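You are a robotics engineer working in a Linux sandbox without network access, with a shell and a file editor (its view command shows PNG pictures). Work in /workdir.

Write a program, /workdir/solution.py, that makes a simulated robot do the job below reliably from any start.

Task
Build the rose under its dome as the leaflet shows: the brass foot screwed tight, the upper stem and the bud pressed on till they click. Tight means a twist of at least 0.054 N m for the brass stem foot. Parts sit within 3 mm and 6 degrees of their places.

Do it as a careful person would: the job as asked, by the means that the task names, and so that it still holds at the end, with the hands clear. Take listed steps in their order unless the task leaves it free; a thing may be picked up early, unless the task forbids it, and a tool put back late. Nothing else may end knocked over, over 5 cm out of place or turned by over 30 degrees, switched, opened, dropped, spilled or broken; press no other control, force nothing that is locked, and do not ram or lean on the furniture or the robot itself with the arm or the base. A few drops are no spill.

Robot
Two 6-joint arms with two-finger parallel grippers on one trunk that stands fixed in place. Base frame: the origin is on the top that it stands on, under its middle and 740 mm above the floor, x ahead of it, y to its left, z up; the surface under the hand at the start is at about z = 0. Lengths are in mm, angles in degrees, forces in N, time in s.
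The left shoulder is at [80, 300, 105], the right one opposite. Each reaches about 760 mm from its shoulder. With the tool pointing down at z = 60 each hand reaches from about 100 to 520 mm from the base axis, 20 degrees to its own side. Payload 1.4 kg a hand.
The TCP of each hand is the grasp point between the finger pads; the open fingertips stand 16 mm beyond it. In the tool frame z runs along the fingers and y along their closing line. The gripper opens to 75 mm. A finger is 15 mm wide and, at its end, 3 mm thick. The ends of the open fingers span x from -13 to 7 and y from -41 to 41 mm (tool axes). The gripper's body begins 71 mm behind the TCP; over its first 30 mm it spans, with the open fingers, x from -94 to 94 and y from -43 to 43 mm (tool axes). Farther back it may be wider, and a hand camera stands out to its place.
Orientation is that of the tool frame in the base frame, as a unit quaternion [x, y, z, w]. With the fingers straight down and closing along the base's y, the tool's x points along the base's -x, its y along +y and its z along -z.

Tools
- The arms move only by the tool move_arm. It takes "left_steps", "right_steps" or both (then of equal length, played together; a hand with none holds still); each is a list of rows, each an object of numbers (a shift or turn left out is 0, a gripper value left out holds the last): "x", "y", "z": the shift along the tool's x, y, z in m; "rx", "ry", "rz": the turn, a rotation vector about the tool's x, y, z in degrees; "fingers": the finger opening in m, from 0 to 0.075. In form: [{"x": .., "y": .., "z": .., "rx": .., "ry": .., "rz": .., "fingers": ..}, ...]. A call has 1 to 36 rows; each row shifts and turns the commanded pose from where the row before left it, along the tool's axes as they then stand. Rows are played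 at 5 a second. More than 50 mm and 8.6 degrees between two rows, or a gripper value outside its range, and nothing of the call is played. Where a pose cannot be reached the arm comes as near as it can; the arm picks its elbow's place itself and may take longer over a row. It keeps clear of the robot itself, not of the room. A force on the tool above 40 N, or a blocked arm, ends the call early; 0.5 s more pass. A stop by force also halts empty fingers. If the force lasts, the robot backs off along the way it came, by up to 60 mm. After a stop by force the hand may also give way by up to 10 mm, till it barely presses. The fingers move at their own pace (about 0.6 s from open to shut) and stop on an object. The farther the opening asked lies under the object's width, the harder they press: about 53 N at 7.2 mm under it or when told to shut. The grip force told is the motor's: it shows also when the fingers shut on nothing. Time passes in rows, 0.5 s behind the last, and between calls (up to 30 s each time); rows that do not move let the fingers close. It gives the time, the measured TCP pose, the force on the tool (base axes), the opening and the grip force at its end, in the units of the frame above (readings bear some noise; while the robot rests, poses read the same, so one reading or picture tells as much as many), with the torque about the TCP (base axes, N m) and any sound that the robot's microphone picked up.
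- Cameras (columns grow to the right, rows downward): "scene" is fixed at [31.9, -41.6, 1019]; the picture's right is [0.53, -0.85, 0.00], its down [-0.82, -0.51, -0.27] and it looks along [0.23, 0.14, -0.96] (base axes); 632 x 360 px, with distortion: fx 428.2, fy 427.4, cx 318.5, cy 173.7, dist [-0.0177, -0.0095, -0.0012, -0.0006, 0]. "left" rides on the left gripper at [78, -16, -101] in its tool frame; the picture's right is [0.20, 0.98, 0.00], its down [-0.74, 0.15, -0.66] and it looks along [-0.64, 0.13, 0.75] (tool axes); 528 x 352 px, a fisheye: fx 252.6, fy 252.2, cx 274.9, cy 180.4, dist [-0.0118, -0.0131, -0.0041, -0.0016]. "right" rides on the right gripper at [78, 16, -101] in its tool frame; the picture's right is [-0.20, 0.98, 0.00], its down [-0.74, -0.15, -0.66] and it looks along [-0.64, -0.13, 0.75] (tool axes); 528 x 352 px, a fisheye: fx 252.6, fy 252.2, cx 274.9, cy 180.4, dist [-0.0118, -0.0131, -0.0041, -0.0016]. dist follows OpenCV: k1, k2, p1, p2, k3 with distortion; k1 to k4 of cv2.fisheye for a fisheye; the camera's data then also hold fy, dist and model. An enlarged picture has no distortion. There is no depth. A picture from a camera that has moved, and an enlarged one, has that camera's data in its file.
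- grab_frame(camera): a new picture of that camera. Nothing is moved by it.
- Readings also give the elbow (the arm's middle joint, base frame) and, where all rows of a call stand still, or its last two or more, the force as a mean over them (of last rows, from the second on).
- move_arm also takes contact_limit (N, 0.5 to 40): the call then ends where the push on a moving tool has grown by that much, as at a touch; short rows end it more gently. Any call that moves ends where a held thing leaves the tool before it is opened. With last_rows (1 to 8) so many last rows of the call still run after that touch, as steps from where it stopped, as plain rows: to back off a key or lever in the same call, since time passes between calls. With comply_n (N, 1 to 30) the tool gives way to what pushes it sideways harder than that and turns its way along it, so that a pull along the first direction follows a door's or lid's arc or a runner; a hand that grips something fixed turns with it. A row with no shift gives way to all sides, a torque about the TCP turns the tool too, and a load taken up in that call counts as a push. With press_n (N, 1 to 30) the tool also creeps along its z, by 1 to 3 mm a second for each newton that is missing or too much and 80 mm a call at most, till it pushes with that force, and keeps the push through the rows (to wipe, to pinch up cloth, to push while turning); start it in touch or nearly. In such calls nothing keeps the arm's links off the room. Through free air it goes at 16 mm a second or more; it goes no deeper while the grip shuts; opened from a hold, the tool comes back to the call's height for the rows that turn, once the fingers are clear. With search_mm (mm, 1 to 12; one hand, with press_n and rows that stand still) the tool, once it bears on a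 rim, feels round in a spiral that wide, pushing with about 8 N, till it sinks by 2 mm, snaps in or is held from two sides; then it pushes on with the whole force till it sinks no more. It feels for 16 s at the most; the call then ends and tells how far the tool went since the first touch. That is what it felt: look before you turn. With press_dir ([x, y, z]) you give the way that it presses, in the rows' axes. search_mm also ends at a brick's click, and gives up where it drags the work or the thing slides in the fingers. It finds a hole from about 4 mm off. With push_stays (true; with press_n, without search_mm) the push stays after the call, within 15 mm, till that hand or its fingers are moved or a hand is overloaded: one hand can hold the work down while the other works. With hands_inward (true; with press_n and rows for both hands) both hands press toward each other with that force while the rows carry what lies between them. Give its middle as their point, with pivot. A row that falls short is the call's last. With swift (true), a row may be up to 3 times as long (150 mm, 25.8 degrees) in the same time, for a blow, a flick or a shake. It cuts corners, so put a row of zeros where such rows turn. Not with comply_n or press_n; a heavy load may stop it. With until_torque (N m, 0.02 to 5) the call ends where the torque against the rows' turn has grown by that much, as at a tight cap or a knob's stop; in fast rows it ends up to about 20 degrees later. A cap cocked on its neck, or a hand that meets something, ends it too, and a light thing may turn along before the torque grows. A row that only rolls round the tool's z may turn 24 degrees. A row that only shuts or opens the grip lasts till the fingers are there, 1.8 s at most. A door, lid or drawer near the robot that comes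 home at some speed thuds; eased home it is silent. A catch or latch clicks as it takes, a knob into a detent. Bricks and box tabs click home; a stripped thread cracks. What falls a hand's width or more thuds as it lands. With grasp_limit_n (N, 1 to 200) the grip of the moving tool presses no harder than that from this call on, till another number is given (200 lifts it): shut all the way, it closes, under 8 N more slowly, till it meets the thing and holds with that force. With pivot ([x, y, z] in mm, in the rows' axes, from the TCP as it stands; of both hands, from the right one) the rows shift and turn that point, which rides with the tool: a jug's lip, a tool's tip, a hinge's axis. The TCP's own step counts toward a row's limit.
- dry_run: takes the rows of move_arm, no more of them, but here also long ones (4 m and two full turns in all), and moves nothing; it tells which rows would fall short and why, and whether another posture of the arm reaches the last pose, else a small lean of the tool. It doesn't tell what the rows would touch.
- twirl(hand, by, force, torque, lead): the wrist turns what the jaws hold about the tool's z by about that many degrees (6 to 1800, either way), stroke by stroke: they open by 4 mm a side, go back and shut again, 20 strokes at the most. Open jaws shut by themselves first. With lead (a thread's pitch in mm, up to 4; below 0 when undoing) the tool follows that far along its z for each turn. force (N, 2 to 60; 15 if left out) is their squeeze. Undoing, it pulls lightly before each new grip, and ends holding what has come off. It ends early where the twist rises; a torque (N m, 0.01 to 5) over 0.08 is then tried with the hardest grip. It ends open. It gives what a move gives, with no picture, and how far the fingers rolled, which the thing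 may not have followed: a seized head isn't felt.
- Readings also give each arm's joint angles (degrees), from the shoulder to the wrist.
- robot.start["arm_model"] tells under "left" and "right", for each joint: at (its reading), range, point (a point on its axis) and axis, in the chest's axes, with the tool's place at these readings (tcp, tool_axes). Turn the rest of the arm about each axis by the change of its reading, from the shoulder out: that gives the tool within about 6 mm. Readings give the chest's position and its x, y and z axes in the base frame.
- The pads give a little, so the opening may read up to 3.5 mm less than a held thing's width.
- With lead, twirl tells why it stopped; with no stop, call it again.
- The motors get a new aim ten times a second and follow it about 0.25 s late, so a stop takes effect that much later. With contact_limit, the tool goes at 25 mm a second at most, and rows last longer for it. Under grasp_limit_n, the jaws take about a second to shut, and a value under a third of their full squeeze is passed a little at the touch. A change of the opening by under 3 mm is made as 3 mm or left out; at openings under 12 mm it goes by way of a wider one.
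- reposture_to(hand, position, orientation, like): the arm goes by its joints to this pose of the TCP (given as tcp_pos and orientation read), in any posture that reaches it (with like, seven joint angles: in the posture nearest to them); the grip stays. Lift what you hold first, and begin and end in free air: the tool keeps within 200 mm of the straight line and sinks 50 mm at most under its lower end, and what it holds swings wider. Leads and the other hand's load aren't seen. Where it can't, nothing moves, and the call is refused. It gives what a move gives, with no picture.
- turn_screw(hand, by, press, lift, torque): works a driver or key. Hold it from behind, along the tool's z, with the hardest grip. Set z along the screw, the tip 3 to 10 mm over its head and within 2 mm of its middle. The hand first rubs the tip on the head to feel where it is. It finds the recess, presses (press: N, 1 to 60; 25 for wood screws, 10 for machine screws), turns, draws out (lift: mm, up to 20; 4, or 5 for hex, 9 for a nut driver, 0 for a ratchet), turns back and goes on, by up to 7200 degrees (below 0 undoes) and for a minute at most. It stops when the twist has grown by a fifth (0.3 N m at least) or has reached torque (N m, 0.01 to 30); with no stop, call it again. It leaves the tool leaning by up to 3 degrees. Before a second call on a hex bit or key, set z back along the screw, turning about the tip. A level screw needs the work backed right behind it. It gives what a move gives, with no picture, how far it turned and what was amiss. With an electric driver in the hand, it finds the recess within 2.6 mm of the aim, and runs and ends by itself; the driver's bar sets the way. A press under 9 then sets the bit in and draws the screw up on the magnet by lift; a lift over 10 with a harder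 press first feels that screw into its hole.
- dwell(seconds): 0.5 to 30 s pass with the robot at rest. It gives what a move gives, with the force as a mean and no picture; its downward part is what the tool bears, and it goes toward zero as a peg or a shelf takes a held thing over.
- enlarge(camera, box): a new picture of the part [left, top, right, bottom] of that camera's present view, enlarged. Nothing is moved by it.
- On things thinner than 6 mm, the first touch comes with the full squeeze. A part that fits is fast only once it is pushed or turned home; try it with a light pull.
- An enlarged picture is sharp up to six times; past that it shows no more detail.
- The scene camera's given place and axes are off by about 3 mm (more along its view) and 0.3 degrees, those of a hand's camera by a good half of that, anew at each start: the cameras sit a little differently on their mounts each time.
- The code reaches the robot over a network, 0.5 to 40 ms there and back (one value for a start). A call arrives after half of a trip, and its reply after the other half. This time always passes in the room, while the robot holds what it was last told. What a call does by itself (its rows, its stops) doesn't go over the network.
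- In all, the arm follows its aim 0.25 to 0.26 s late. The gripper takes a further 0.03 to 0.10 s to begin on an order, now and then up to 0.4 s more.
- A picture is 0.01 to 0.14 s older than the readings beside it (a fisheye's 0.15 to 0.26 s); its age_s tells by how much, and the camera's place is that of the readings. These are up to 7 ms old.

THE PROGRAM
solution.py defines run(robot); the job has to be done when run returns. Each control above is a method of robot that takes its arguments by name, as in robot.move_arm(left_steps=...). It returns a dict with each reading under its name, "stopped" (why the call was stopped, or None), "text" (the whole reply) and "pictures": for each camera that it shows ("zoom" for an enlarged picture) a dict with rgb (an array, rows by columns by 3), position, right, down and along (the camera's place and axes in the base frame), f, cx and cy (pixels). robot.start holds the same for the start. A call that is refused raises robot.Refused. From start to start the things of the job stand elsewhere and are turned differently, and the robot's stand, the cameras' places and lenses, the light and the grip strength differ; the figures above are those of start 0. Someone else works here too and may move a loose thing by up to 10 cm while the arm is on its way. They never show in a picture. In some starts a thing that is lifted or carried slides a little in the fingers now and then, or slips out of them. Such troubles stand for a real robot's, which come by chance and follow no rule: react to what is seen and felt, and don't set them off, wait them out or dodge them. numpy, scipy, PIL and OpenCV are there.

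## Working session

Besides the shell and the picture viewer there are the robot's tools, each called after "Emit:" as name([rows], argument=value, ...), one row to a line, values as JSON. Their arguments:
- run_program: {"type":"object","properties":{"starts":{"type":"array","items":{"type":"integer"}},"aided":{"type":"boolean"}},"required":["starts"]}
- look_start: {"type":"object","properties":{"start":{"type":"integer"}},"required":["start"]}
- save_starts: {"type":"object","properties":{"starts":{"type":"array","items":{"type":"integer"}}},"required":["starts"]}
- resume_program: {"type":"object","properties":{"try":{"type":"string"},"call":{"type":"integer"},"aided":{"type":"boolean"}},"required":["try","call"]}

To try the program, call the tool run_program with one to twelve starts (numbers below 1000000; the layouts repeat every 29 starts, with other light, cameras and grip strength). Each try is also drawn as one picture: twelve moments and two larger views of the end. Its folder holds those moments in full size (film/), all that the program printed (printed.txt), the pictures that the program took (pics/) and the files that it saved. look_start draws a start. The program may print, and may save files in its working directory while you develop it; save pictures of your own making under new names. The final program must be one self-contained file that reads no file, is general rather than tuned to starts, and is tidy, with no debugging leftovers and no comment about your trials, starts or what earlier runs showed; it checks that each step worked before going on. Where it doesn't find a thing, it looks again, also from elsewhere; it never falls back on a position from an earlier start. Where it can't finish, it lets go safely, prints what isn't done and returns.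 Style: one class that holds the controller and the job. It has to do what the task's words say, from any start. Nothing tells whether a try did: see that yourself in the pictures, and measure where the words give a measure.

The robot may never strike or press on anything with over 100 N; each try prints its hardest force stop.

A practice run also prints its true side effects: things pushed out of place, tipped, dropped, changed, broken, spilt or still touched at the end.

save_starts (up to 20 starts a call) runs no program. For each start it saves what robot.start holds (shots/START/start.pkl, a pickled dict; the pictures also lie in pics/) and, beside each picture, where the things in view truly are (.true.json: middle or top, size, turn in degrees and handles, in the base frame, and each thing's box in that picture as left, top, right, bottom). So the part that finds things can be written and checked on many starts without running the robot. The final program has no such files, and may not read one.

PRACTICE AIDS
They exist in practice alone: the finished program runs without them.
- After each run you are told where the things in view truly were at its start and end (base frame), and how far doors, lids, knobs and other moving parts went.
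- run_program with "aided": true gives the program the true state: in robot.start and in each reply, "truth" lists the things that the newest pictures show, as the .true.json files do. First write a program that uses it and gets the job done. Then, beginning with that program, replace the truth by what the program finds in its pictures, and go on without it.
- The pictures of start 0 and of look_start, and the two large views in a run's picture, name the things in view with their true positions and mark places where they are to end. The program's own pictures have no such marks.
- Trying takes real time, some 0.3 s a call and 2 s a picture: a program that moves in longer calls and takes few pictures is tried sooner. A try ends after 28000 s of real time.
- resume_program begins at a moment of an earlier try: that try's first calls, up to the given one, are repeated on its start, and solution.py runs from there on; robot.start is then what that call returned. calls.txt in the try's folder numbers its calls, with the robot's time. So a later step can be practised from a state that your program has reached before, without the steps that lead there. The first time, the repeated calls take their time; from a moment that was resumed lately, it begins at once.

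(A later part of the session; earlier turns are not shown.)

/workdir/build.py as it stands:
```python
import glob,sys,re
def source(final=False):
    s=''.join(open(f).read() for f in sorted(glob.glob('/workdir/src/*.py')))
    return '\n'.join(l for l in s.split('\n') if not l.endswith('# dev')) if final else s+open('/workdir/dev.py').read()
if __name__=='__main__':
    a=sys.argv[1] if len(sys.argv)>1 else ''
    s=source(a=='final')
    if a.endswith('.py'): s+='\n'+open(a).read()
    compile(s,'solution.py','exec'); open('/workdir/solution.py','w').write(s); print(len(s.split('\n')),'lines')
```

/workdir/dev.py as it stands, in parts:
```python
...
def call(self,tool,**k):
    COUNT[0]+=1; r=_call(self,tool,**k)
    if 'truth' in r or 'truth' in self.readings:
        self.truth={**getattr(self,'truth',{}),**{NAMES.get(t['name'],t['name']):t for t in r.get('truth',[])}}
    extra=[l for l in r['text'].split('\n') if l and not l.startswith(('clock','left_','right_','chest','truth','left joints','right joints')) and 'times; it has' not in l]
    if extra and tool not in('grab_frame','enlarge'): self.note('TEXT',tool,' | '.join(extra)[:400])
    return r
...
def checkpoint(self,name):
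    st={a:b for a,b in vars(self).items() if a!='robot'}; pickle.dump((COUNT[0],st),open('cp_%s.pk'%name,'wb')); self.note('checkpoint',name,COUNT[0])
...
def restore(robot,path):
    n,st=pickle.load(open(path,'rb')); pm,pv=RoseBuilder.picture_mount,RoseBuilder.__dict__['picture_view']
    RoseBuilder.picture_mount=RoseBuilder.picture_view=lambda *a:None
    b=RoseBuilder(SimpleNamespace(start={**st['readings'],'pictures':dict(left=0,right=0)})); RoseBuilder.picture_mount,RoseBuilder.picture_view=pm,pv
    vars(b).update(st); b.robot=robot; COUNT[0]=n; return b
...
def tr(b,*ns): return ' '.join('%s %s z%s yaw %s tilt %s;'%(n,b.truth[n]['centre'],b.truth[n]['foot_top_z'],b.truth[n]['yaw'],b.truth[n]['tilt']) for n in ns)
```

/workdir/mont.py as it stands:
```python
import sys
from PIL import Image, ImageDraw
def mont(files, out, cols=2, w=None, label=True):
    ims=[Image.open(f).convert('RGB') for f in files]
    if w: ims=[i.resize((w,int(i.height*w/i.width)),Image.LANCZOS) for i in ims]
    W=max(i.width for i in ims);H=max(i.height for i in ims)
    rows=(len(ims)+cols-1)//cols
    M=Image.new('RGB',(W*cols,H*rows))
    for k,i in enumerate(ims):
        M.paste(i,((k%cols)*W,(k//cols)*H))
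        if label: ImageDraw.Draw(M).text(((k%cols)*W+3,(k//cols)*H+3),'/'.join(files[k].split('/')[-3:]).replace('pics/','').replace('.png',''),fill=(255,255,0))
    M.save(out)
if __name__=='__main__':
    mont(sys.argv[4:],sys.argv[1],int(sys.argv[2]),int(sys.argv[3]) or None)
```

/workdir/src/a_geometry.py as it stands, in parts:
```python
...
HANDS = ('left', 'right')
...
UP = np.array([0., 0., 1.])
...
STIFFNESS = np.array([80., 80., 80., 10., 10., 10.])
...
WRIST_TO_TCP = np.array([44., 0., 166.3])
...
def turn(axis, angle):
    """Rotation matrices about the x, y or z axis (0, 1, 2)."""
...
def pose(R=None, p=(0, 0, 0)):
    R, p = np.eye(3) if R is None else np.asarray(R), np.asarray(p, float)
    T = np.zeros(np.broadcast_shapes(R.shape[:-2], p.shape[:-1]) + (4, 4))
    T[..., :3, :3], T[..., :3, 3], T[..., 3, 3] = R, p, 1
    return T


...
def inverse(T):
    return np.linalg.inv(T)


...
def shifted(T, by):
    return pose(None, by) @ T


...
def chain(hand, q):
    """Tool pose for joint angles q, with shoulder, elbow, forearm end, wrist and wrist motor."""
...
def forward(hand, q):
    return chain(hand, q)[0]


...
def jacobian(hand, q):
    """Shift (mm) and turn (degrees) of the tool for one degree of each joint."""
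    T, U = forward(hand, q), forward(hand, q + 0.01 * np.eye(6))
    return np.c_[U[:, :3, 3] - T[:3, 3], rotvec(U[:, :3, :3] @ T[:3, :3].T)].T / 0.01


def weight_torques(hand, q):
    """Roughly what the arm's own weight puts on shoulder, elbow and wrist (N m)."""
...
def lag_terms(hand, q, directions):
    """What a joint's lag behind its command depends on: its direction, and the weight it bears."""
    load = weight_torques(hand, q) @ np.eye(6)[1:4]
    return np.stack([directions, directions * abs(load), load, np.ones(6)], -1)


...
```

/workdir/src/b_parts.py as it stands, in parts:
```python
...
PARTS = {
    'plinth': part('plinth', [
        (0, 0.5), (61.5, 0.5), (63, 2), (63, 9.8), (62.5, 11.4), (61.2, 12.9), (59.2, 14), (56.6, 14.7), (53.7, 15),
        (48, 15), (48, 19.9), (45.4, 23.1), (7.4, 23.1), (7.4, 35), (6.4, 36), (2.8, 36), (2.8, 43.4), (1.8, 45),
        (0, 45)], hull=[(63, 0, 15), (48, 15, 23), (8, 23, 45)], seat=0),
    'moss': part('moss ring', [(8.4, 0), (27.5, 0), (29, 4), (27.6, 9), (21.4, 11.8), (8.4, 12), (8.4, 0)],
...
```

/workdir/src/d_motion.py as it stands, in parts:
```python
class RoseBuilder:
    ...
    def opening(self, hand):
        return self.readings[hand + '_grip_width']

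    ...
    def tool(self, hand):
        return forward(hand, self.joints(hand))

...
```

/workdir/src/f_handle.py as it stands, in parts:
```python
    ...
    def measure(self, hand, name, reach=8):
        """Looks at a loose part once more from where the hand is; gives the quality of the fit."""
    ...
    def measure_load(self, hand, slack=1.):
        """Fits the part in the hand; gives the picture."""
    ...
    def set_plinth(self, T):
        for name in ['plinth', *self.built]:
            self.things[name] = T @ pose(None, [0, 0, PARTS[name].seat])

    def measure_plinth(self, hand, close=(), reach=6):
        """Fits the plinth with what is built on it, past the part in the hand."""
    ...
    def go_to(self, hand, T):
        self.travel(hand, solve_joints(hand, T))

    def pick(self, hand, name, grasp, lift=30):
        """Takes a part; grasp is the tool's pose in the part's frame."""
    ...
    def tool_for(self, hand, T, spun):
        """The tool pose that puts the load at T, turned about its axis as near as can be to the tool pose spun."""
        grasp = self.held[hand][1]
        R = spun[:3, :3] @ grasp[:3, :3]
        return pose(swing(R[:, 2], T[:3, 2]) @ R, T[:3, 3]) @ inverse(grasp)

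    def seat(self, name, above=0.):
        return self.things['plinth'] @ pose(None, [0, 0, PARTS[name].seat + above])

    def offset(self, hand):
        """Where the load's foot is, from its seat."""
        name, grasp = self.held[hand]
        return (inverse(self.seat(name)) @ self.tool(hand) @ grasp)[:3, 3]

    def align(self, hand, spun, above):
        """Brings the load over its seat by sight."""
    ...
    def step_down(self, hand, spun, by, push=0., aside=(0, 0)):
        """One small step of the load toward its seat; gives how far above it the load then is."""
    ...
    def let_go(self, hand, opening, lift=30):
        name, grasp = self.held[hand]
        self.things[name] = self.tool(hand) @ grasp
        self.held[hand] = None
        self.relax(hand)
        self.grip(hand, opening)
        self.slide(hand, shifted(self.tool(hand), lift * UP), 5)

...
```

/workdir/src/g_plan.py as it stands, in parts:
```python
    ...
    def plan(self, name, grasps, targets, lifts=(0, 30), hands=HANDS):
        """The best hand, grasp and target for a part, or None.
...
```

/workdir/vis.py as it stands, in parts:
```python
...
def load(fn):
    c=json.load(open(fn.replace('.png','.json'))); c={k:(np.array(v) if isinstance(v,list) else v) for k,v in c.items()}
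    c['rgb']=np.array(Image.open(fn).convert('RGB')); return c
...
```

Emit:
resume_program(try="024_start9", call=319, aided=true)

```text
start 9: the program ran to its end; ended at 879 s after 23 calls; force stops 0; side effects: none; picture: runs/025_start9/film.png
truly, at the start (base frame, mm): round plinth middle [310.0, 50.0, 32.0], turned -90.0 degrees; moss ring middle [269.0, 157.0, 15.0], turned -178.0 degrees; leaf trio middle [240.0, 292.0, 16.0], turned -165.0 degrees; petal cup middle [416.0, 207.0, 23.0], turned 75.0 degrees; clear dome middle [412.0, -85.0, 100.0], turned -90.0 degrees; brass stem foot middle [292.0, -71.0, 16.0], turned 132.0 degrees; upper stem middle [234.0, -138.0, 17.0], turned -164.0 degrees; inner bud middle [334.0, 282.0, 29.0], turned -89.0 degrees; rose dome board middle [340.0, 50.0, 9.0], turned -90.0 degrees; rose dome leaflet middle [607.0, 55.0, 133.0], turned -91.0 degrees; kraft stock box middle [688.0, 404.0, 23.0], turned -88.0 degrees; kraft stock box middle [688.0, 496.0, 23.0], turned -94.0 degrees; kraft stock box middle [688.0, 588.0, 23.0], turned -87.0 degrees
truly, at the end (base frame, mm): round plinth middle [311.0, 49.0, 32.0], turned -91.0 degrees; moss ring middle [310.0, 49.0, 38.0], turned 169.0 degrees; leaf trio middle [323.0, 143.0, 16.0], turned -167.0 degrees; petal cup middle [416.0, 207.0, 23.0], turned 75.0 degrees; clear dome middle [412.0, -85.0, 100.0], turned -90.0 degrees; brass stem foot middle [311.0, 49.0, 73.0], turned 101.0 degrees; upper stem middle [234.0, -138.0, 17.0], turned -164.0 degrees; inner bud middle [334.0, 282.0, 29.0], turned -89.0 degrees; rose dome board middle [340.0, 50.0, 9.0], turned -90.0 degrees; rose dome leaflet middle [607.0, 55.0, 133.0], turned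 -91.0 degrees
322   831 plan leaf ('left', np.float64(11.3), 'tilt 6 pick 25.5 place 16.9 pen 0.0', array([312.25,  52.45,  81.36]), array([0.  , 0.01, 1.  ]))
338   867 gripped leaf 13.40 9.20 miss [ 1.43 -0.98  0.39]
Traceback (most recent call last):
  File "solution.py", line 1306, in run
    b.pick(h,n,p.grasp); b.go_to(h,b.tool_for(h,b.seat(n,34),p.tool)); b.align(h,p.tool,25); b.checkpoint('leafover')
                         ~~~~~~~^^^^^^^^^^^^^^^^^^^^^^^^^^^^^^^^^^^^^
  File "solution.py", line 1085, in go_to
    self.travel(hand, solve_joints(hand, T))
    ~~~~~~~~~~~^^^^^^^^^^^^^^^^^^^^^^^^^^^^^
  File "solution.py", line 805, in travel
    self.run_route(hand, corners, opening)
    ~~~~~~~~~~~~~~^^^^^^^^^^^^^^^^^^^^^^^^
  File "solution.py", line 813, in run_route
    self.follow(hand, path, opening)
    ~~~~~~~~~~~^^^^^^^^^^^^^^^^^^^^^
  File "solution.py", line 1289, in follow
    dirs=self.lead(hand,path)[1]; q0=self.links(hand); r=_follow(self,hand,path,*a,**k)
                                                         ~~~~~~~^^^^^^^^^^^^^^^^^^^^^^^
  File "solution.py", line 787, in follow
    text = self.play(hand, aims, opening)
  File "solution.py", line 752, in play
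    raise RuntimeError('the %s arm was stopped: %s' % (hand, reply['stopped'] or 'out of reach'))
RuntimeError: the left arm was stopped: stopped in row 33 (left hand): the held thing left the tool; the commanded pose is now the measured one
```

```bash
cd /workdir; cut -c1-260 runs/025_start9/dev.log | head -30; python mont.py tmp/m1.png 3 528 runs/025_start9/v0*.jpg
```

```text
322   831 plan leaf ('left', np.float64(11.3), 'tilt 6 pick 25.5 place 16.9 pen 0.0', array([312.25,  52.45,  81.36]), array([0.  , 0.01, 1.  ]))
325   838 measure leaf 0.60 [248.71 300.32  10.26] [ 0. -0.  1.] shift [-0.29  0.32  1.26]
327   842 measure leaf 0.57 [248.11 299.28  10.33] [ 0.01 -0.01  1.  ] shift [-0.6  -1.05  0.06]
338   867 gripped leaf 13.40 9.20 miss [ 1.43 -0.98  0.39]
340   870 load leaf 0.61 [ 1.72 -0.61 22.5 ] [-0.11 -0.   -0.99] shift [-0.21 -2.25  0.63]
341   878 TEXT move_arm stopped in row 33 (left hand): the held thing left the tool; the commanded pose is now the measured one
341   878 STOP stopped in row 33 (left hand): the held thing left the tool; the commanded pose is now the measured one clock: 878.1
left_tcp_pos: [308.9, 61.0, 139.7]
left_orientation: [0.274, 0.959, -0.057, 0.035]
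left_ft_force: [-0.1, -0.5, 1.1]
left_moment: [0.01, -0.01, 0.02]
left_grip_width: 0.0
left_gripper_force: 0.0
left_joint angles: [40.7, 20.0, 0.0, 77.1, 76.5, 85.8, 9.0]
left_elbow: [144.0, 228.0, 353.0]
```

View /workdir/tmp/m1.png

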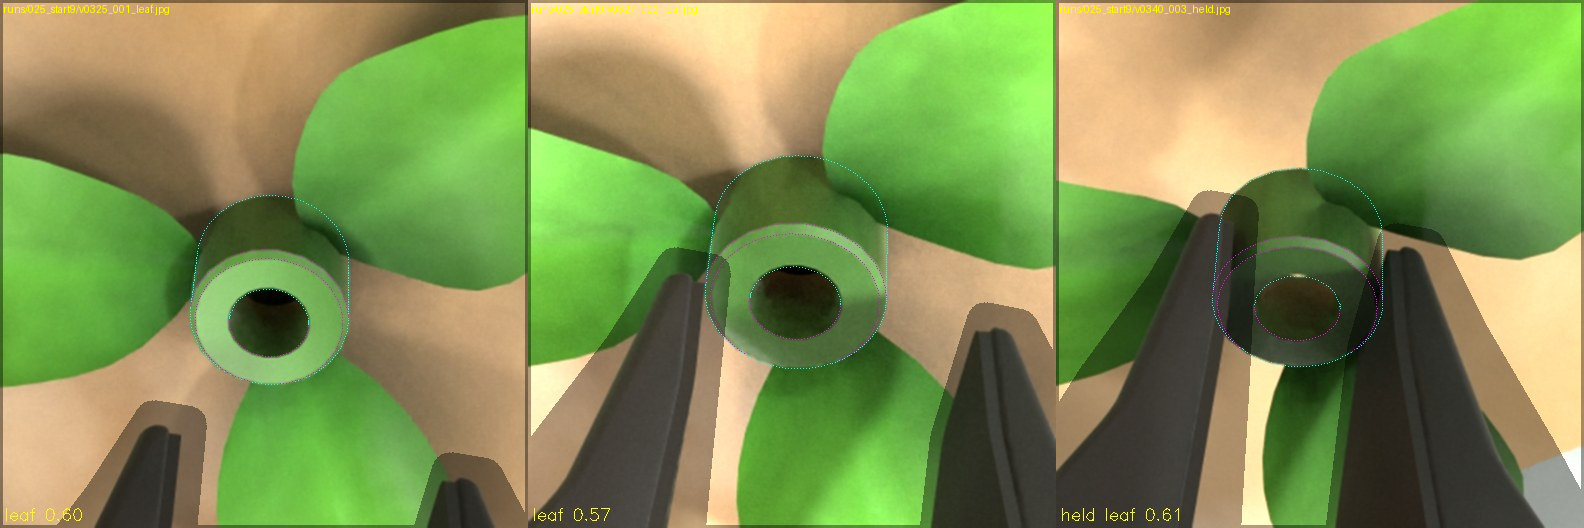

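```bash
cd /workdir; ls runs/025_start9 runs/025_start9/film; tail -5 runs/025_start9/calls.txt | cut -c1-300; python - <<'E'
exec(open('/workdir/lab.py').read())
M=pickle.load(open('/workdir/runs/025_start9/moves.pk','rb'))
for m in M: print(m['call'],m['n'],'T',forward('left',m['links'])[:3,3],'goal',forward('left',m['goal'])[:3,3],'lag',m['aim']-m['links'],m['dirs'])
E
```

```text
runs/025_start9:
calls.txt
dev.log
film
film.png
moves.pk
pics
printed.txt
solution.py
v0325_001_leaf.jpg
v0327_002_leaf.jpg
v0340_003_held.jpg
view0325.pk
view0327.pk
view0340.pk

runs/025_start9/film:
00_561s.png
01_591s.png
02_626s.png
03_626s.png
04_663s.png
05_703s.png
06_744s.png
07_784s.png
08_826s.png
09_826s.png
10_870s.png
11_879s.png
338 866.8 s move_arm
339 870.2 s move_arm
340 870.2 s enlarge
341 878.1 s move_arm
342 878.8 s reposture_to
322 13 T [309.84  50.11 127.63] goal [310.34  48.31 130.19] lag [ 0.2  -0.   -1.8   1.11  0.58  0.09] [ 0. -1. -1.  1.  0.  0.]
324 22 T [247.23 292.43  64.16] goal [250.34 289.48  62.68] lag [ 0.49  0.69 -0.2  -1.39  1.2  -0.17] [-1. -1.  1. -1.  1. -1.]
326 5 T [247.7  291.66  43.52] goal [250.12 289.78  43.9 ] lag [ 0.86  1.62 -0.48 -0.97  1.21  0.54] [ 1.  1.  1. -1.  1.  1.]
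328 2 T [247.42 289.2   37.16] goal [249.59 288.44  37.91] lag [ 0.75  1.27 -0.56 -1.18  1.14  0.52] [ 1.  1.  0. -1.  1.  1.]
329 2 T [249.44 288.88  38.19] goal [249.67 288.53  37.97] lag [ 0.63  0.41 -0.57 -1.    1.16  0.32] [ 1. -1.  0. -1.  0.  1.]
330 2 T [250.64 288.8   37.39] goal [249.58 288.56  33.87] lag [ 0.62  0.44  0.54 -1.81  1.15  0.51] [ 0.  0.  1. -1.  0.  1.]
331 2 T [250.66 288.85  37.29] goal [249.58 288.56  33.86] lag [ 0.62  0.53  0.75 -1.91  1.13  0.54] [ 0.  0.  1. -1.  0.  1.]
332 2 T [250.65 288.69  37.13] goal [249.56 288.56  33.86] lag [ 0.64  0.8   0.81 -1.92  1.15  0.42] [ 0.  0.  1. -1.  0.  1.]
333 2 T [250.22 288.76  36.59] goal [249.7  288.54  33.86] lag [ 0.53  2.44  0.75 -1.52  1.08 -0.65] [ 1.  1.  0. -1.  0. -1.]
334 2 T [250.47 288.65  36.53] goal [249.72 288.54  33.84] lag [ 0.57  2.55  0.8  -1.56  1.15  0.56] [ 0.  1.  0. -1.  0.  1.]
335 2 T [250.52 289.2   36.37] goal [249.75 288.53  33.87] lag [ 0.77  2.74  0.84 -1.61  1.16  0.91] [0. 1. 0. 0. 1. 1.]
336 2 T [250.67 288.4   36.32] goal [249.74 288.49  33.84] lag [ 0.57  2.86  0.91 -1.67  1.25  0.9 ] [1. 1. 0. 0. 1. 1.]
337 2 T [250.66 288.3   36.27] goal [249.77 288.5   33.86] lag [ 0.55  3.    0.98 -1.76  1.24  0.75] [0. 1. 0. 0. 1. 1.]
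339 7 T [247.19 287.88  62.11] goal [250.99 287.57  64.32] lag [ 0.66  0.63 -1.72  0.39  1.35  0.53] [ 0. -1. -1.  1.  0.  0.]
```

View /workdir/runs/025_start9/film.png

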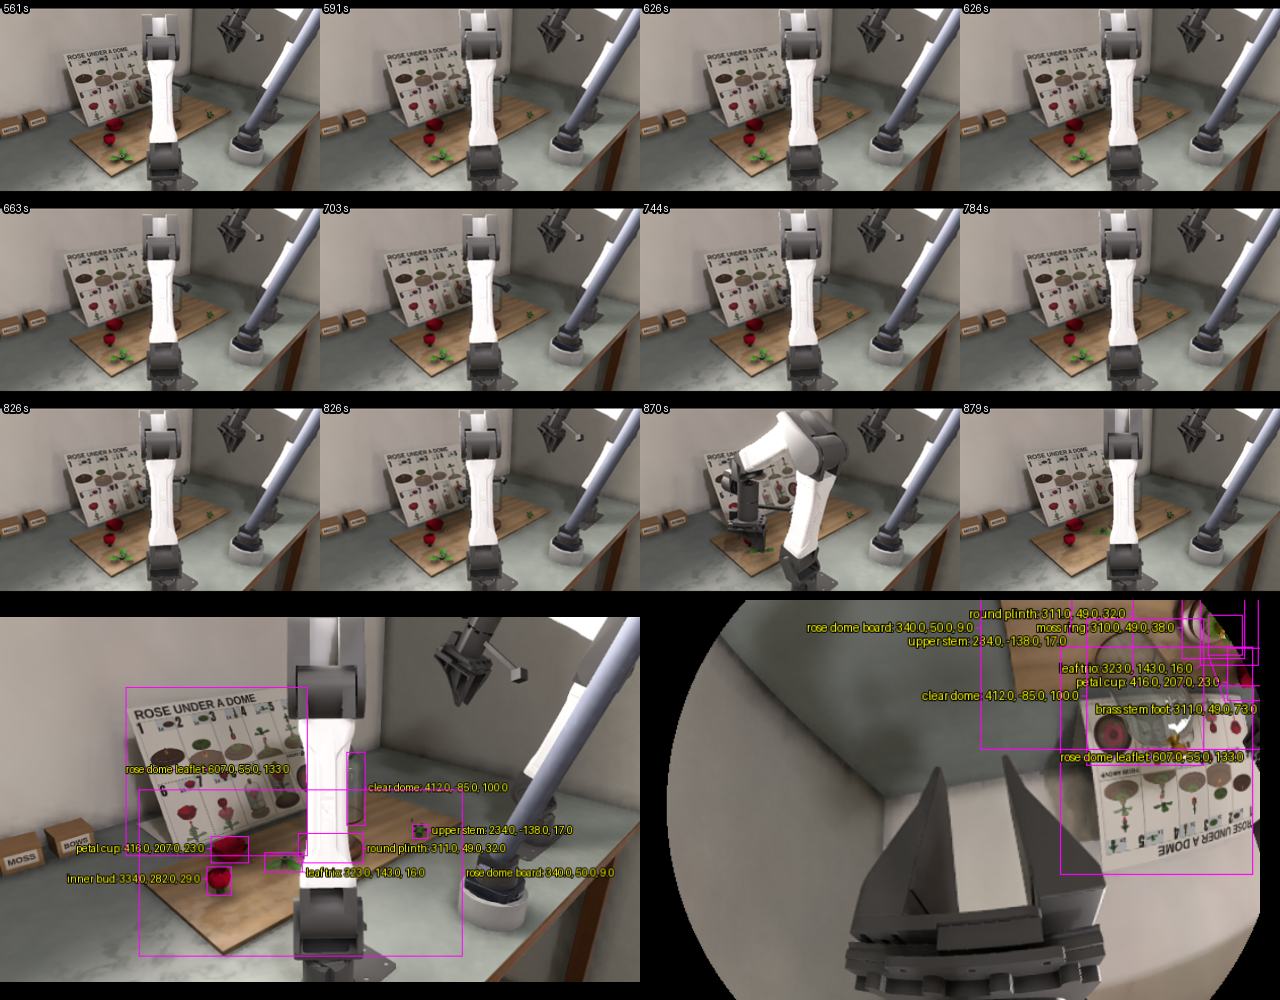

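```bash
cd /workdir; cat > x9.py <<'E'
def run(robot):
    b=restore(robot,'/workdir/runs/024_start9/cp_s6.pk'); n='foot'; h='left'
    try:
        if robot: b.let_go(h,30,60)
        else: b.held[h]=None
        b.built.append(n); b.set_plinth(b.things['plinth'])
        n='leaf'; b.things[n]=pose(turn(2,76),[249,300,9]); PARTS[n].grip=(8,13.5,15,20,10); PARTS[n].tilts=(0,6,12)
        spins=np.arange(0,360,10); grasps=[(t,90+60*np.arange(6),.3*t) for t in PARTS[n].tilts]
        p=b.plan(n,grasps,(b.seat(n)@pose(turn(2,spins)),np.zeros(len(spins))),(0,34)); h=p.hand
        if not robot: return
        b.pick(h,n,p.grasp,15); b.checkpoint('leafheld'); T=b.tool(h)
        for k in range(3):
            b.call('dwell',seconds=5); b.measure_load(h); print(b.held[h][1][:3,3],b.held[h][1][:3,2],b.opening(h))
        for k in range(4):
            b.go_to(h,shifted(T,[0,60*(1-k%2),10*(1-k%2)])); b.measure_load(h); print(b.held[h][1][:3,3],b.held[h][1][:3,2],b.opening(h))
    except Exception: traceback.print_exc(file=sys.stdout)
E
python build.py x9.py
```

```text
1312 lines
```

Emit:
resume_program(try="024_start9", call=319, aided=true)

```text
start 9: the program ran to its end; ended at 905 s after 36 calls; force stops 0; side effects: dm leaves is still touched; picture: runs/026_start9/film.png
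truly, at the start (base frame, mm): round plinth middle [310.0, 50.0, 32.0], turned -90.0 degrees; moss ring middle [269.0, 157.0, 15.0], turned -178.0 degrees; leaf trio middle [240.0, 292.0, 16.0], turned -165.0 degrees; petal cup middle [416.0, 207.0, 23.0], turned 75.0 degrees; clear dome middle [412.0, -85.0, 100.0], turned -90.0 degrees; brass stem foot middle [292.0, -71.0, 16.0], turned 132.0 degrees; upper stem middle [234.0, -138.0, 17.0], turned -164.0 degrees; inner bud middle [334.0, 282.0, 29.0], turned -89.0 degrees; rose dome board middle [340.0, 50.0, 9.0], turned -90.0 degrees; rose dome leaflet middle [607.0, 55.0, 133.0], turned -91.0 degrees; kraft stock box middle [688.0, 404.0, 23.0], turned -88.0 degrees; kraft stock box middle [688.0, 496.0, 23.0], turned -94.0 degrees; kraft stock box middle [688.0, 588.0, 23.0], turned -87.0 degrees
truly, at the end (base frame, mm): round plinth middle [311.0, 49.0, 32.0], turned -91.0 degrees; moss ring middle [310.0, 50.0, 38.0], turned 169.0 degrees; leaf trio middle [240.0, 289.0, 26.0], turned -156.0 degrees; petal cup middle [416.0, 207.0, 23.0], turned 75.0 degrees; clear dome middle [412.0, -85.0, 100.0], turned -90.0 degrees; brass stem foot middle [311.0, 49.0, 73.0], turned 101.0 degrees; upper stem middle [234.0, -138.0, 17.0], turned -164.0 degrees; rose dome board middle [340.0, 50.0, 9.0], turned -90.0 degrees; rose dome leaflet middle [607.0, 55.0, 133.0], turned -91.0 degrees
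322   831 plan leaf ('left', np.float64(11.3), 'tilt 6 pick 25.5 place 16.9 pen 0.0', array([312.25,  52.45,  81.36]), array([0.  , 0.01, 1.  ]))
339   869 gripped leaf 13.40 13.30 miss [ 1.1  -0.24  1.42]
[ 3.02 -0.8  22.94] [-0.1   0.01 -0.99] 13.4
[ 2.96 -0.82 22.99] [-0.1   0.02 -1.  ] 13.4
[ 2.94 -0.8  23.04] [-0.1   0.01 -1.  ] 13.4
[ 2.98 -0.67 22.94] [-0.11 -0.   -0.99] 13.4
[ 3.14 -0.62 22.75] [-0.11 -0.01 -0.99] 13.4
[ 2.98 -0.65 22.95] [-0.11 -0.01 -0.99] 13.4
[ 3.22 -0.6  22.62] [-0.11 -0.01 -0.99] 13.4
```

```bash
cd /workdir; grep checkpoint runs/026_start9/dev.log; cat > x9.py <<'E'
def lower(b,h,spun):
        z=b.offset(h)[2]; st=0
        for k in range(26):
            a=np.radians(137.5*st); aside=(st>1)*min(.3*st,1.2)*np.array([np.cos(a),np.sin(a)])
            last,z=z,b.step_down(h,spun,min(2.5,z+1),push=min(st,2),aside=aside)
            if z<.8: break
            st=0 if last-z>.7 else st+1
def run(robot):
    b=restore(robot,'/workdir/runs/026_start9/cp_leafheld.pk'); n='leaf'; h='left'
    try:
        spun=b.tool(h)
        b.go_to(h,b.tool_for(h,b.seat(n,34),spun)); b.align(h,spun,25); b.checkpoint('leafover')
        lower(b,h,spun)
        b.measure_plinth(h,[b.measure_load(h,.5)]); print(b.offset(h),tr(b,n,'plinth'))
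        b.let_go(h,24,30); b.measure(h,n,3); print((inverse(b.seat(n))@b.things[n])[:3,3],tr(b,n,'plinth')); b.built.append(n); b.checkpoint('leaf')
    except Exception: traceback.print_exc(file=sys.stdout)
E
python build.py x9.py
```

```text
341   871 checkpoint leafheld 341
1312 lines
```

Emit:
resume_program(try="026_start9", call=341, aided=true)

```text
start 9: the program ran to its end; ended at 967 s after 48 calls; force stops 0; side effects: none; picture: runs/027_start9/film.png
truly, at the start (base frame, mm): round plinth middle [310.0, 50.0, 32.0], turned -90.0 degrees; moss ring middle [269.0, 157.0, 15.0], turned -178.0 degrees; leaf trio middle [240.0, 292.0, 16.0], turned -165.0 degrees; petal cup middle [416.0, 207.0, 23.0], turned 75.0 degrees; clear dome middle [412.0, -85.0, 100.0], turned -90.0 degrees; brass stem foot middle [292.0, -71.0, 16.0], turned 132.0 degrees; upper stem middle [234.0, -138.0, 17.0], turned -164.0 degrees; inner bud middle [334.0, 282.0, 29.0], turned -89.0 degrees; rose dome board middle [340.0, 50.0, 9.0], turned -90.0 degrees; rose dome leaflet middle [607.0, 55.0, 133.0], turned -91.0 degrees; kraft stock box middle [688.0, 404.0, 23.0], turned -88.0 degrees; kraft stock box middle [688.0, 496.0, 23.0], turned -94.0 degrees; kraft stock box middle [688.0, 588.0, 23.0], turned -87.0 degrees
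truly, at the end (base frame, mm): round plinth middle [308.0, 52.0, 32.0], turned -91.0 degrees; moss ring middle [307.0, 52.0, 38.0], turned 169.0 degrees; leaf trio middle [237.0, 290.0, 16.0], turned -157.0 degrees; petal cup middle [416.0, 207.0, 23.0], turned 75.0 degrees; clear dome middle [412.0, -85.0, 100.0], turned -90.0 degrees; brass stem foot middle [308.0, 52.0, 73.0], turned 101.0 degrees; upper stem middle [234.0, -138.0, 17.0], turned -164.0 degrees; inner bud middle [334.0, 282.0, 29.0], turned -89.0 degrees; rose dome board middle [340.0, 50.0, 9.0], turned -90.0 degrees; rose dome leaflet middle [607.0, 55.0, 133.0], turned -91.0 degrees
345   881 offset leaf [-0.58 -4.41 24.32] 0.94
355   901 offset leaf [-2.22  1.55 26.74] 1.12
364   918 offset leaf [-2.28  1.45 25.84] 1.20
370   928 offset leaf [ 1.83  0.94 26.96] 0.55
375   940   down leaf push 0 [-0.24 -0.06 23.37] ft [-1.4, 2.1, -0.1] w 0.00
376   943   down leaf push 0 [ 4.25 -3.99 18.77] ft [-1.6, 2.4, -0.8] w 0.00
377   945   down leaf push 0 [ 0.75 -0.25 15.65] ft [5.7, -4.1, 1.8] w 0.00
378   948   down leaf push 0 [ 0.27 -1.61 12.76] ft [1.2, -0.4, 3.4] w 0.00
379   950   down leaf push 0 [ 0.93 -1.15 10.91] ft [1.4, -0.6, 1.9] w 0.00
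380   953   down leaf push 0 [ 4.55 -2.75  6.17] ft [3.6, -2.1, 0.2] w 0.00
381   955   down leaf push 0 [ 1.77 -1.18  3.51] ft [1.3, -0.8, 1.7] w 0.00
382   958   down leaf push 0 [ 1.15 -1.95  3.25] ft [-0.6, 0.0, 2.0] w 0.00
383   960   down leaf push 1 [ 1.28 -1.37  0.62] ft [1.0, 0.7, 2.4] w 0.00
[ 2.81 -3.08  0.12] leaf [237.0, 290.0, 16.0] z[9.0, 23.0] yaw -157.0 tilt 0; plinth [311.0, 49.0, 32.0] z[9.0, 54.0] yaw -91.0 tilt 0;
[ 2.38 -0.34  1.38] leaf [237.0, 290.0, 16.0] z[9.0, 23.0] yaw -157.0 tilt 0; plinth [308.0, 52.0, 32.0] z[9.0, 54.0] yaw -91.0 tilt 0;
```

```bash
cd /workdir; cut -c1-220 runs/027_start9/dev.log | head -24; python - <<'E'
exec(open('/workdir/lab.py').read())
M=pickle.load(open('/workdir/runs/027_start9/moves.pk','rb'))
for m in M: print(m['call'],m['n'],'dT',forward('left',m['links'])[:3,3]-forward('left',m['goal'])[:3,3],'want',m['goal']-m['q0'],'err',m['links']-m['goal'],'lag',m['aim']-m['links'])
print(m['drag'],m['links'])
E
python mont.py tmp/m1.png 4 400 $(ls runs/027_start9/v0*.jpg | head -4)
```

```text
344   881 load leaf 0.09 [ 2.67 -2.5  23.25] [-0.08  0.02 -1.  ] shift [-0.32 -1.68  0.25]
345   881 base 0.67 [313.33  53.07   8.72] [0. 0. 1.] shift [ 1.34  1.21 -0.44]
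345   881 offset leaf [-0.58 -4.41 24.32] 0.94
354   901 load leaf 0.11 [ 1.5   0.17 21.79] [-0.08  0.02 -1.  ] shift [-1.17  2.67 -1.46]
355   901 base 0.66 [313.61  53.43   8.42] [0. 0. 1.] shift [ 0.27  0.36 -0.3 ]
355   901 offset leaf [-2.22  1.55 26.74] 1.12
363   918 load leaf 0.09 [ 1.79  2.69 21.31] [-0.09  0.01 -1.  ] shift [ 0.29  2.52 -0.49]
364   918 base 0.67 [313.72  53.09   8.37] [0.   0.01 1.  ] shift [ 0.12 -0.34 -0.05]
364   918 offset leaf [-2.28  1.45 25.84] 1.20
369   928 load leaf 0.12 [-0.26  2.08 19.66] [-0.09  0.01 -1.  ] shift [-2.04 -0.6  -1.65]
370   928 base 0.67 [313.94  52.96   8.45] [0. 0. 1.] shift [ 0.22 -0.12  0.08]
370   928 offset leaf [ 1.83  0.94 26.96] 0.55
374   938 checkpoint leafover 374
375   940   down leaf push 0 [-0.24 -0.06 23.37] ft [-1.4, 2.1, -0.1] w 0.00
376   943   down leaf push 0 [ 4.25 -3.99 18.77] ft [-1.6, 2.4, -0.8] w 0.00
377   945   down leaf push 0 [ 0.75 -0.25 15.65] ft [5.7, -4.1, 1.8] w 0.00
378   948   down leaf push 0 [ 0.27 -1.61 12.76] ft [1.2, -0.4, 3.4] w 0.00
379   950   down leaf push 0 [ 0.93 -1.15 10.91] ft [1.4, -0.6, 1.9] w 0.00
380   953   down leaf push 0 [ 4.55 -2.75  6.17] ft [3.6, -2.1, 0.2] w 0.00
381   955   down leaf push 0 [ 1.77 -1.18  3.51] ft [1.3, -0.8, 1.7] w 0.00
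382   958   down leaf push 0 [ 1.15 -1.95  3.25] ft [-0.6, 0.0, 2.0] w 0.00
383   960   down leaf push 1 [ 1.28 -1.37  0.62] ft [1.0, 0.7, 2.4] w 0.00
384   960 load leaf 0.29 [ 0.62  1.75 20.22] [-0.09  0.01 -1.  ] shift [ 0.88 -0.34  0.56]
385   960 base 0.69 [311.85  54.18   8.32] [0. 0. 1.] shift [-2.09  1.22 -0.13]
343 37 dT [-0.19 -2.7  -9.63] want [ 43.99  30.66 -54.05  26.08   0.87  44.15] err [-0.13  1.24  0.73 -0.84 -1.04 -0.05] lag [ 0.57  1.37 -2.22  1.03  2.03  0.28]
346 2 dT [ 5.63 -3.14 -5.25] want [-0.61 -1.64  2.05 -1.43  0.   -0.54] err [-0.2   0.08  1.09 -2.44 -0.08  0.33] lag [-0.26  0.07 -1.33  0.41  2.1  -0.93]
347 2 dT [ 3.22 -1.62 -1.34] want [ 0.13 -0.88  0.    1.79  0.    1.83] err [-0.12  0.25 -0.02 -0.78 -0.01 -0.02] lag [ 0.6  -0.12 -1.31  1.13  2.12  0.23]
348 2 dT [ 0.23 -4.15  0.27] want [ 0.   -0.22  0.    0.8  -0.21  0.  ] err [ 0.    0.1   0.   -0.62 -1.08  0.1 ] lag [ 0.6  -0.06 -1.31  1.25  0.85  0.13]
349 2 dT [-0.48 -3.08  0.02] want [ 0.   -0.12  0.    0.64  1.09  0.  ] err [ 0.06  0.1   0.01 -0.37 -0.81 -0.01] lag [ 0.54 -0.08 -1.32  1.18  2.05  0.13]
350 2 dT [-0.68 -1.32 -0.26] want [ 0.   -0.12  0.    0.    0.92 -1.96] err [-0.01  0.1   0.02 -0.04 -0.52  0.17] lag [ 0.55 -0.11 -1.34  1.22  2.1  -0.87]
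351 2 dT [-0.7  -0.89 -0.15] want [ 0.   -0.12  0.    0.    0.5  -0.28] err [-0.02  0.11 -0.04  0.07 -0.42  0.09] lag [ 0.56 -0.14 -1.31  1.15  2.16 -0.85]
352 2 dT [-0.78 -1.12  0.45] want [0.   0.   0.   0.   0.39 0.12] err [ 0.05 -0.02 -0.01 -0.03 -0.36 -0.03] lag [ 0.51 -0.12 -1.3   1.17  2.21  0.23]
353 2 dT [-0.49 -0.72  0.33] want [ 0.    0.    0.    0.    0.45 -0.13] err [-0.03  0.   -0.01 -0.   -0.37 -0.05] lag [ 0.54 -0.12 -1.28  1.17  2.3  -0.73]
356 2 dT [-0.1  -0.13 -7.85] want [0.   0.33 0.   0.01 0.14 3.38] err [ 0.07  1.3   0.05  0.01  0.08 -0.22] lag [ 0.48  1.09 -1.34  1.15  1.93  0.43]
357 2 dT [ 0.17 -0.2  -1.78] want [ 0.   -1.35 -0.   -0.01  0.    0.41] err [-0.03  0.37 -0.07  0.07 -0.07  0.11] lag [ 0.5  -0.54 -1.26  1.1   2.    0.17]
358 2 dT [-1.21  0.44 -6.23] want [ 0.    0.85 -1.59  0.83  0.   -3.97] err [ 0.09  0.83  0.32  0.02  0.05 -0.12] lag [ 0.42  1.08 -2.    0.87  1.95 -0.64]
359 2 dT [1.05 0.4  1.6 ] want [ 0.   -1.1  -0.   -0.01  0.13  1.99] err [-0.11 -0.24 -0.06 -0.06  0.1   0.17] lag [ 0.52 -0.16 -1.94  0.94  1.89  0.09]
360 2 dT [ 0.4   0.18 -3.39] want [ 0.17  0.29  0.    0.01  0.   -0.69] err [-0.03  0.56  0.01 -0.03  0.07 -0.17] lag [ 0.56  1.06 -1.96  0.97  1.82 -0.56]
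361 2 dT [-0.91 -1.58 -0.93] want [ 0.   -0.57 -0.   -0.   -0.13  0.  ] err [-0.02  0.36 -0.14  0.09 -0.67 -0.11] lag [ 0.58 -0.73 -1.82  0.88  1.08 -0.46]
362 2 dT [-0.05 -0.18  0.31] want [ 0.   -0.25 -0.   -0.    0.63 -0.12] err [-0.02 -0.03 -0.01 -0.   -0.11  0.01] lag [ 0.61 -0.45 -1.8   0.88  2.15 -0.7 ]
365 2 dT [0.34 0.53 0.32] want [0.38 0.   0.   0.   0.91 3.65] err [-0.15 -0.04 -0.01 -0.   -0.09 -0.24] lag [ 0.69 -0.41 -1.8   0.88  2.17  0.47]
366 2 dT [-0.98 -1.34  0.65] want [ 0.    0.13  0.    0.   -0.2   0.12] err [ 0.07 -0.09  0.05 -0.08 -0.41 -0.  ] lag [ 0.62  1.5  -1.85  0.96  1.16  0.3 ]
367 2 dT [-0.21 -0.59  0.1 ] want [ 0.    0.    0.    0.    0.55 -0.16] err [ 0.04  0.01 -0.02 -0.02 -0.12  0.03] lag [ 0.58  1.49 -1.82  0.98  2.26 -0.71]
368 2 dT [ 0.14 -0.22  0.05] want [ 0.    0.    0.    0.    0.19 -0.26] err [ 0.    0.   -0.01 -0.02 -0.02  0.19] lag [ 0.58  1.49 -1.82  1.    2.2  -0.87]
371 2 dT [ 0.09  0.53 -0.11] want [ 0.44  0.31  0.    0.01  0.23 -0.81] err [-0.04  0.02 -0.01  0.04  0.07 -0.2 ] lag [ 0.64  1.42 -1.81  0.95  2.11 -0.53]
372 2 dT [ 6.31 -5.53  0.22] want [ 0.   -0.   -0.   -0.45 -0.21 -2.31] err [ 0.02  0.04 -0.09 -1.89 -0.1   0.1 ] lag [ 0.62  1.39 -1.72  0.21  1.   -0.78]
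373 2 dT [ 1.33 -0.22 -0.28] want [0.   0.   0.   1.99 0.12 0.  ] err [-0.01  0.03 -0.01 -0.3   0.21 -0.21] lag [ 0.63  1.36 -1.71  1.3   1.97 -0.57]
374 2 dT [-0.18  0.2  -0.02] want [ 0.    0.    0.    0.   -0.28 -1.65] err [ 0.02 -0.01  0.01  0.01  0.06 -0.23] lag [ 0.61  1.37 -1.72  1.29  0.87 -0.47]
375 3 dT [-0.31 -0.1   0.76] want [0.   0.43 0.   0.01 0.   0.39] err [ 0.04 -0.1  -0.04  0.05 -0.02 -0.1 ] lag [ 0.58  1.52 -1.68  1.23  0.89  0.41]
376 3 dT [ 4.11 -3.7  -2.05] want [ 0.    0.42  0.   -0.26  0.   -1.37] err [ 0.02  0.33  0.01 -1.27 -0.06  0.16] lag [ 0.55  1.09 -1.69  0.04  0.95 -0.82]
377 3 dT [ 0.75 -0.29 -0.58] want [ 0.   -0.96  1.88  0.01  0.24  3.17] err [-0.07  0.06  0.05 -0.21 -0.06  0.05] lag [ 0.62 -0.55 -0.67  0.24  2.18  0.26]
378 3 dT [ 0.27 -1.51 -0.4 ] want [ 0.    0.43  0.    0.01 -0.12 -0.86] err [ 0.13  0.06  0.01 -0.26 -0.07  0.22] lag [ 0.49  1.36 -0.68  0.49  0.99 -0.87]
379 3 dT [ 0.88 -1.01  0.64] want [ 0.    0.4   0.    0.01  0.27 -1.5 ] err [-0.01 -0.18  0.1  -0.35 -0.09  0.34] lag [ 0.5   1.59 -0.78  0.84  2.21 -0.99]
380 3 dT [ 4.37 -2.57 -2.21] want [ 0.   -1.    1.9  -1.33  0.13  1.12] err [-0.03  0.19  0.21 -1.34  0.2   0.26] lag [ 0.53 -0.67 -0.82  0.12  1.92  0.05]
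381 3 dT [ 1.7  -1.06 -0.25] want [ 0.    0.45  0.    0.84 -0.3  -1.76] err [-0.04 -0.03  0.08 -0.48  0.01  0.43] lag [ 0.56  1.45 -0.9   1.61  0.9  -1.08]
382 3 dT [ 0.96 -1.77  2.23] want [ 0.    0.44  0.    0.01 -0.16 -2.55] err [ 0.13 -0.37 -0.03 -0.33  0.04  0.58] lag [ 0.43  1.78 -0.87  1.93  0.88 -1.23]
383 3 dT [ 1.23 -1.26 -0.12] want [0.   0.   0.56 0.01 0.26 0.69] err [ 0.06  0.    0.01 -0.34  0.06  0.49] lag [ 0.37  2.02 -0.45  2.21  2.21 -0.18]
388 7 dT [ 0.17  1.35 -1.27] want [ 0.   0.2 -7.1  6.9  0.   0. ] err [-0.18  0.1   0.14  0.09  0.01  0.01] lag [ 0.47  1.32 -1.99  1.05  1.11 -0.39]
[[ 0.77  0.    0.    0.15]
 [ 1.06  0.07 -0.16  1.69]
 [ 0.99  0.01 -0.04 -1.04]
 [ 1.96  0.04 -0.03 -0.06]
 [ 1.    0.    0.    1.52]
 [ 0.8   0.    0.   -0.17]] [38.64 20.52 78.33 79.78 90.29 86.  ]
```

View /workdir/tmp/m1.png

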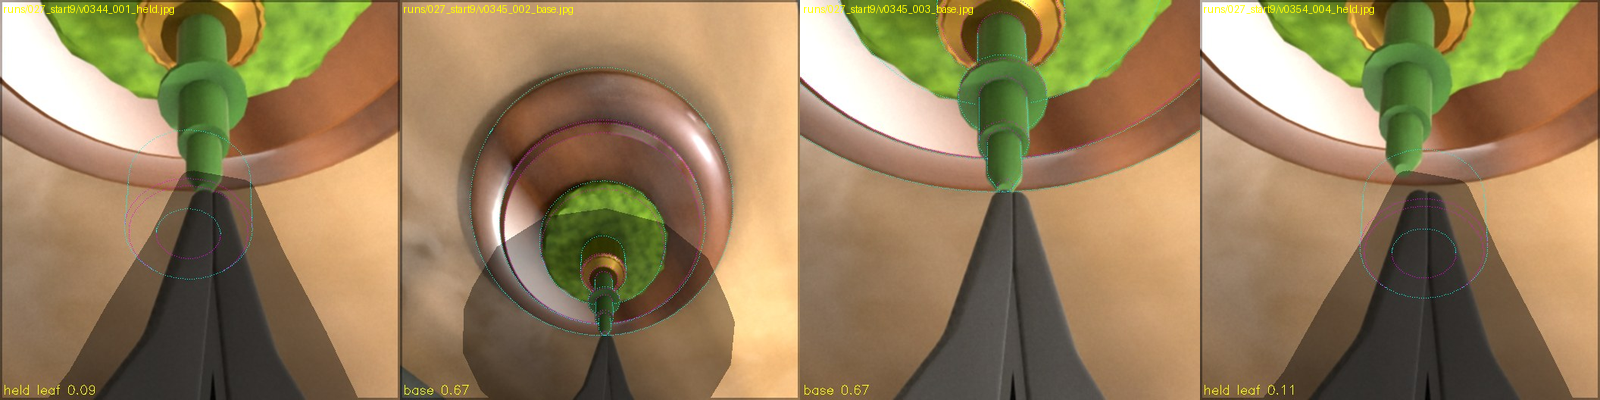

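```bash
cd /workdir; cat > t4.py <<'E'
exec(open('/workdir/lab.py').read())
def load(pat):
    out=[]
    for f in sorted(glob.glob(pat)):
        M=pickle.load(open(f,'rb'))
        for m in M: m['run']=f.split('/')[-2]
        out+=M
    return out
M=load('/workdir/runs/*/moves.pk'); 
from collections import Counter; print(Counter((m['run'],m['hand']) for m in M)); print(M[0].keys())
def grav(hand,q):
    """torques per unit mass moment along tool x,y,z and unit mass at the wrist (Nm per kg*100mm)"""
    T,(sh,el,fa,wr,mo)=chain(hand,q); out=[]
    def tq(p):
        J=jacobian(hand,q); lever=T[:3,:3]@p; f=9.81*UP
        return np.degrees(J[:3].T@f)/1000+J[3:].T@np.cross(lever,f)/1000
    w=tq(-WRIST_TO_TCP); return np.array([w]+[tq(-WRIST_TO_TCP+100*e)-w for e in np.eye(3)])
M=[m for m in M if 'drag' in m and m['run'][:3] in('016','017','018','019','020','021','022','024','025','026','027') and m['kw'].get('learn',True)]
for hand in HANDS:
    S=[m for m in M if m['hand']==hand]
    if len(S)<10: continue
    G=np.array([grav(hand,m['read']) for m in S]); lag=np.array([m['aim']-m['links']-m['bias'] for m in S]); d=np.array([m['dirs'] for m in S]); mv=np.array([m['links']-m['q0'] for m in S])
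    dr=np.array([(lag_terms(hand,m['goal'],m['dirs'])*m['drag'])[:,:2].sum(1) for m in S]); lag=lag+.4*dr
    W=np.array([weight_torques(hand,m['read']) for m in S])
    for j in range(6):
        ok=(abs(mv[:,j])>.25)&(d[:,j]!=0)&((np.sign(mv[:,j])==d[:,j])|(np.array([m['n'] for m in S])>6))
        X=np.c_[d[:,j],np.ones(len(S)),G[:,:,j]/STIFFNESS[j]*57.3][ok]; y=lag[ok,j]
        if j in(1,2): X=np.c_[X[:,:2],(W[:,j-1]*d[:,j])[ok],W[ok,j-1]]
        r=least_squares(lambda x:np.r_[X@x-y,.02*x],np.zeros(X.shape[1]),loss='soft_l1',f_scale=.1); e=X@r.x-y
        r0=least_squares(lambda x:X[:,:2]@x-y,np.zeros(2),loss='soft_l1',f_scale=.1)
        print(hand,j+1,ok.sum(),np.round(r.x,3).tolist(),'mad %.2f sd %.2f'%(np.median(abs(e))*1.48,e.std()),'| plain',r0.x,'mad %.2f'%(1.48*np.median(abs(r0.fun))),'xsd',X.std(0))
E
python t4.py
```

```text
Counter({('018_start9', 'left'): 60, ('018_start9', 'right'): 51, ('020_start9', 'left'): 51, ('019_start9', 'right'): 44, ('019_start9', 'left'): 36, ('021_start9', 'left'): 36, ('027_start9', 'left'): 34, ('024_start9', 'left'): 29, ('022_start9', 'left'): 23, ('017_start9', 'right'): 20, ('026_start9', 'left'): 19, ('015_start9', 'left'): 16, ('025_start9', 'left'): 14, ('017_start9', 'left'): 13, ('015_start9', 'right'): 2, ('016_start9', 'left'): 2, ('016_start9', 'right'): 2})
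dict_keys(['hand', 'call', 'goal', 'q0', 'links', 'read', 'aim', 'dirs', 'tq', 'n', 'held', 'run'])
left 1 42 [0.732, -0.04, 0.0, 0.0, 0.0, 0.0] mad 0.38 sd 0.40 | plain [ 0.73 -0.04] mad 0.38 xsd [0.98 0.   0.   0.   0.   0.  ]
left 2 113 [0.646, 1.523, 0.12, -0.193] mad 0.33 sd 0.50 | plain [1.46 0.2 ] mad 0.39 xsd [0.97 0.   6.43 2.09]
left 3 88 [-0.208, -3.078, 0.33, 0.588] mad 0.42 sd 0.54 | plain [ 1.36 -0.25] mad 0.53 xsd [0.94 0.   4.47 0.24]
left 4 118 [1.472, 0.236, 0.552, -0.077, -0.031, -0.383] mad 0.33 sd 0.40 | plain [ 1.46 -0.1 ] mad 0.40 xsd [0.95 0.   0.69 2.3  3.21 0.93]
left 5 69 [1.028, 0.223, 0.143, -0.049, -0.027, 0.111] mad 0.35 sd 0.51 | plain [1.09 0.21] mad 0.45 xsd [1.   0.   0.   3.02 2.79 0.64]
left 6 160 [0.761, -0.228, -0.0, 0.289, -0.022, 0.0] mad 0.24 sd 0.24 | plain [ 0.75 -0.14] mad 0.25 xsd [1.   0.   0.   0.24 1.08 0.  ]
right 1 8 [0.374, 0.473, 0.0, 0.0, 0.0, 0.0] mad 0.15 sd 0.30 | plain [0.37 0.47] mad 0.15 xsd [0.87 0.   0.   0.   0.   0.  ]
right 2 36 [10.235, 8.735, -0.822, -0.93] mad 0.33 sd 0.38 | plain [ 2.06 -0.31] mad 0.50 xsd [0.9  0.   8.43 1.43]
right 3 35 [0.095, -2.73, 0.224, 0.523] mad 0.51 sd 0.57 | plain [ 1.19 -0.2 ] mad 0.50 xsd [0.95 0.   4.59 0.05]
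right 4 28 [1.464, -1.745, -0.366, 0.212, -0.131, -0.429] mad 0.28 sd 0.36 | plain [ 1.37 -0.09] mad 0.39 xsd [0.82 0.   0.26 0.62 2.77 0.36]
right 5 28 [1.435, 0.117, -0.012, -0.787, -0.015, -3.448] mad 0.21 sd 0.19 | plain [1.41 0.02] mad 0.27 xsd [1.   0.   0.   2.67 0.62 0.57]
right 6 63 [1.215, 0.084, 0.0, 0.968, 0.164, 0.0] mad 0.33 sd 0.28 | plain [1.24 0.22] mad 0.30 xsd [1.   0.   0.   0.05 0.23 0.  ]
```

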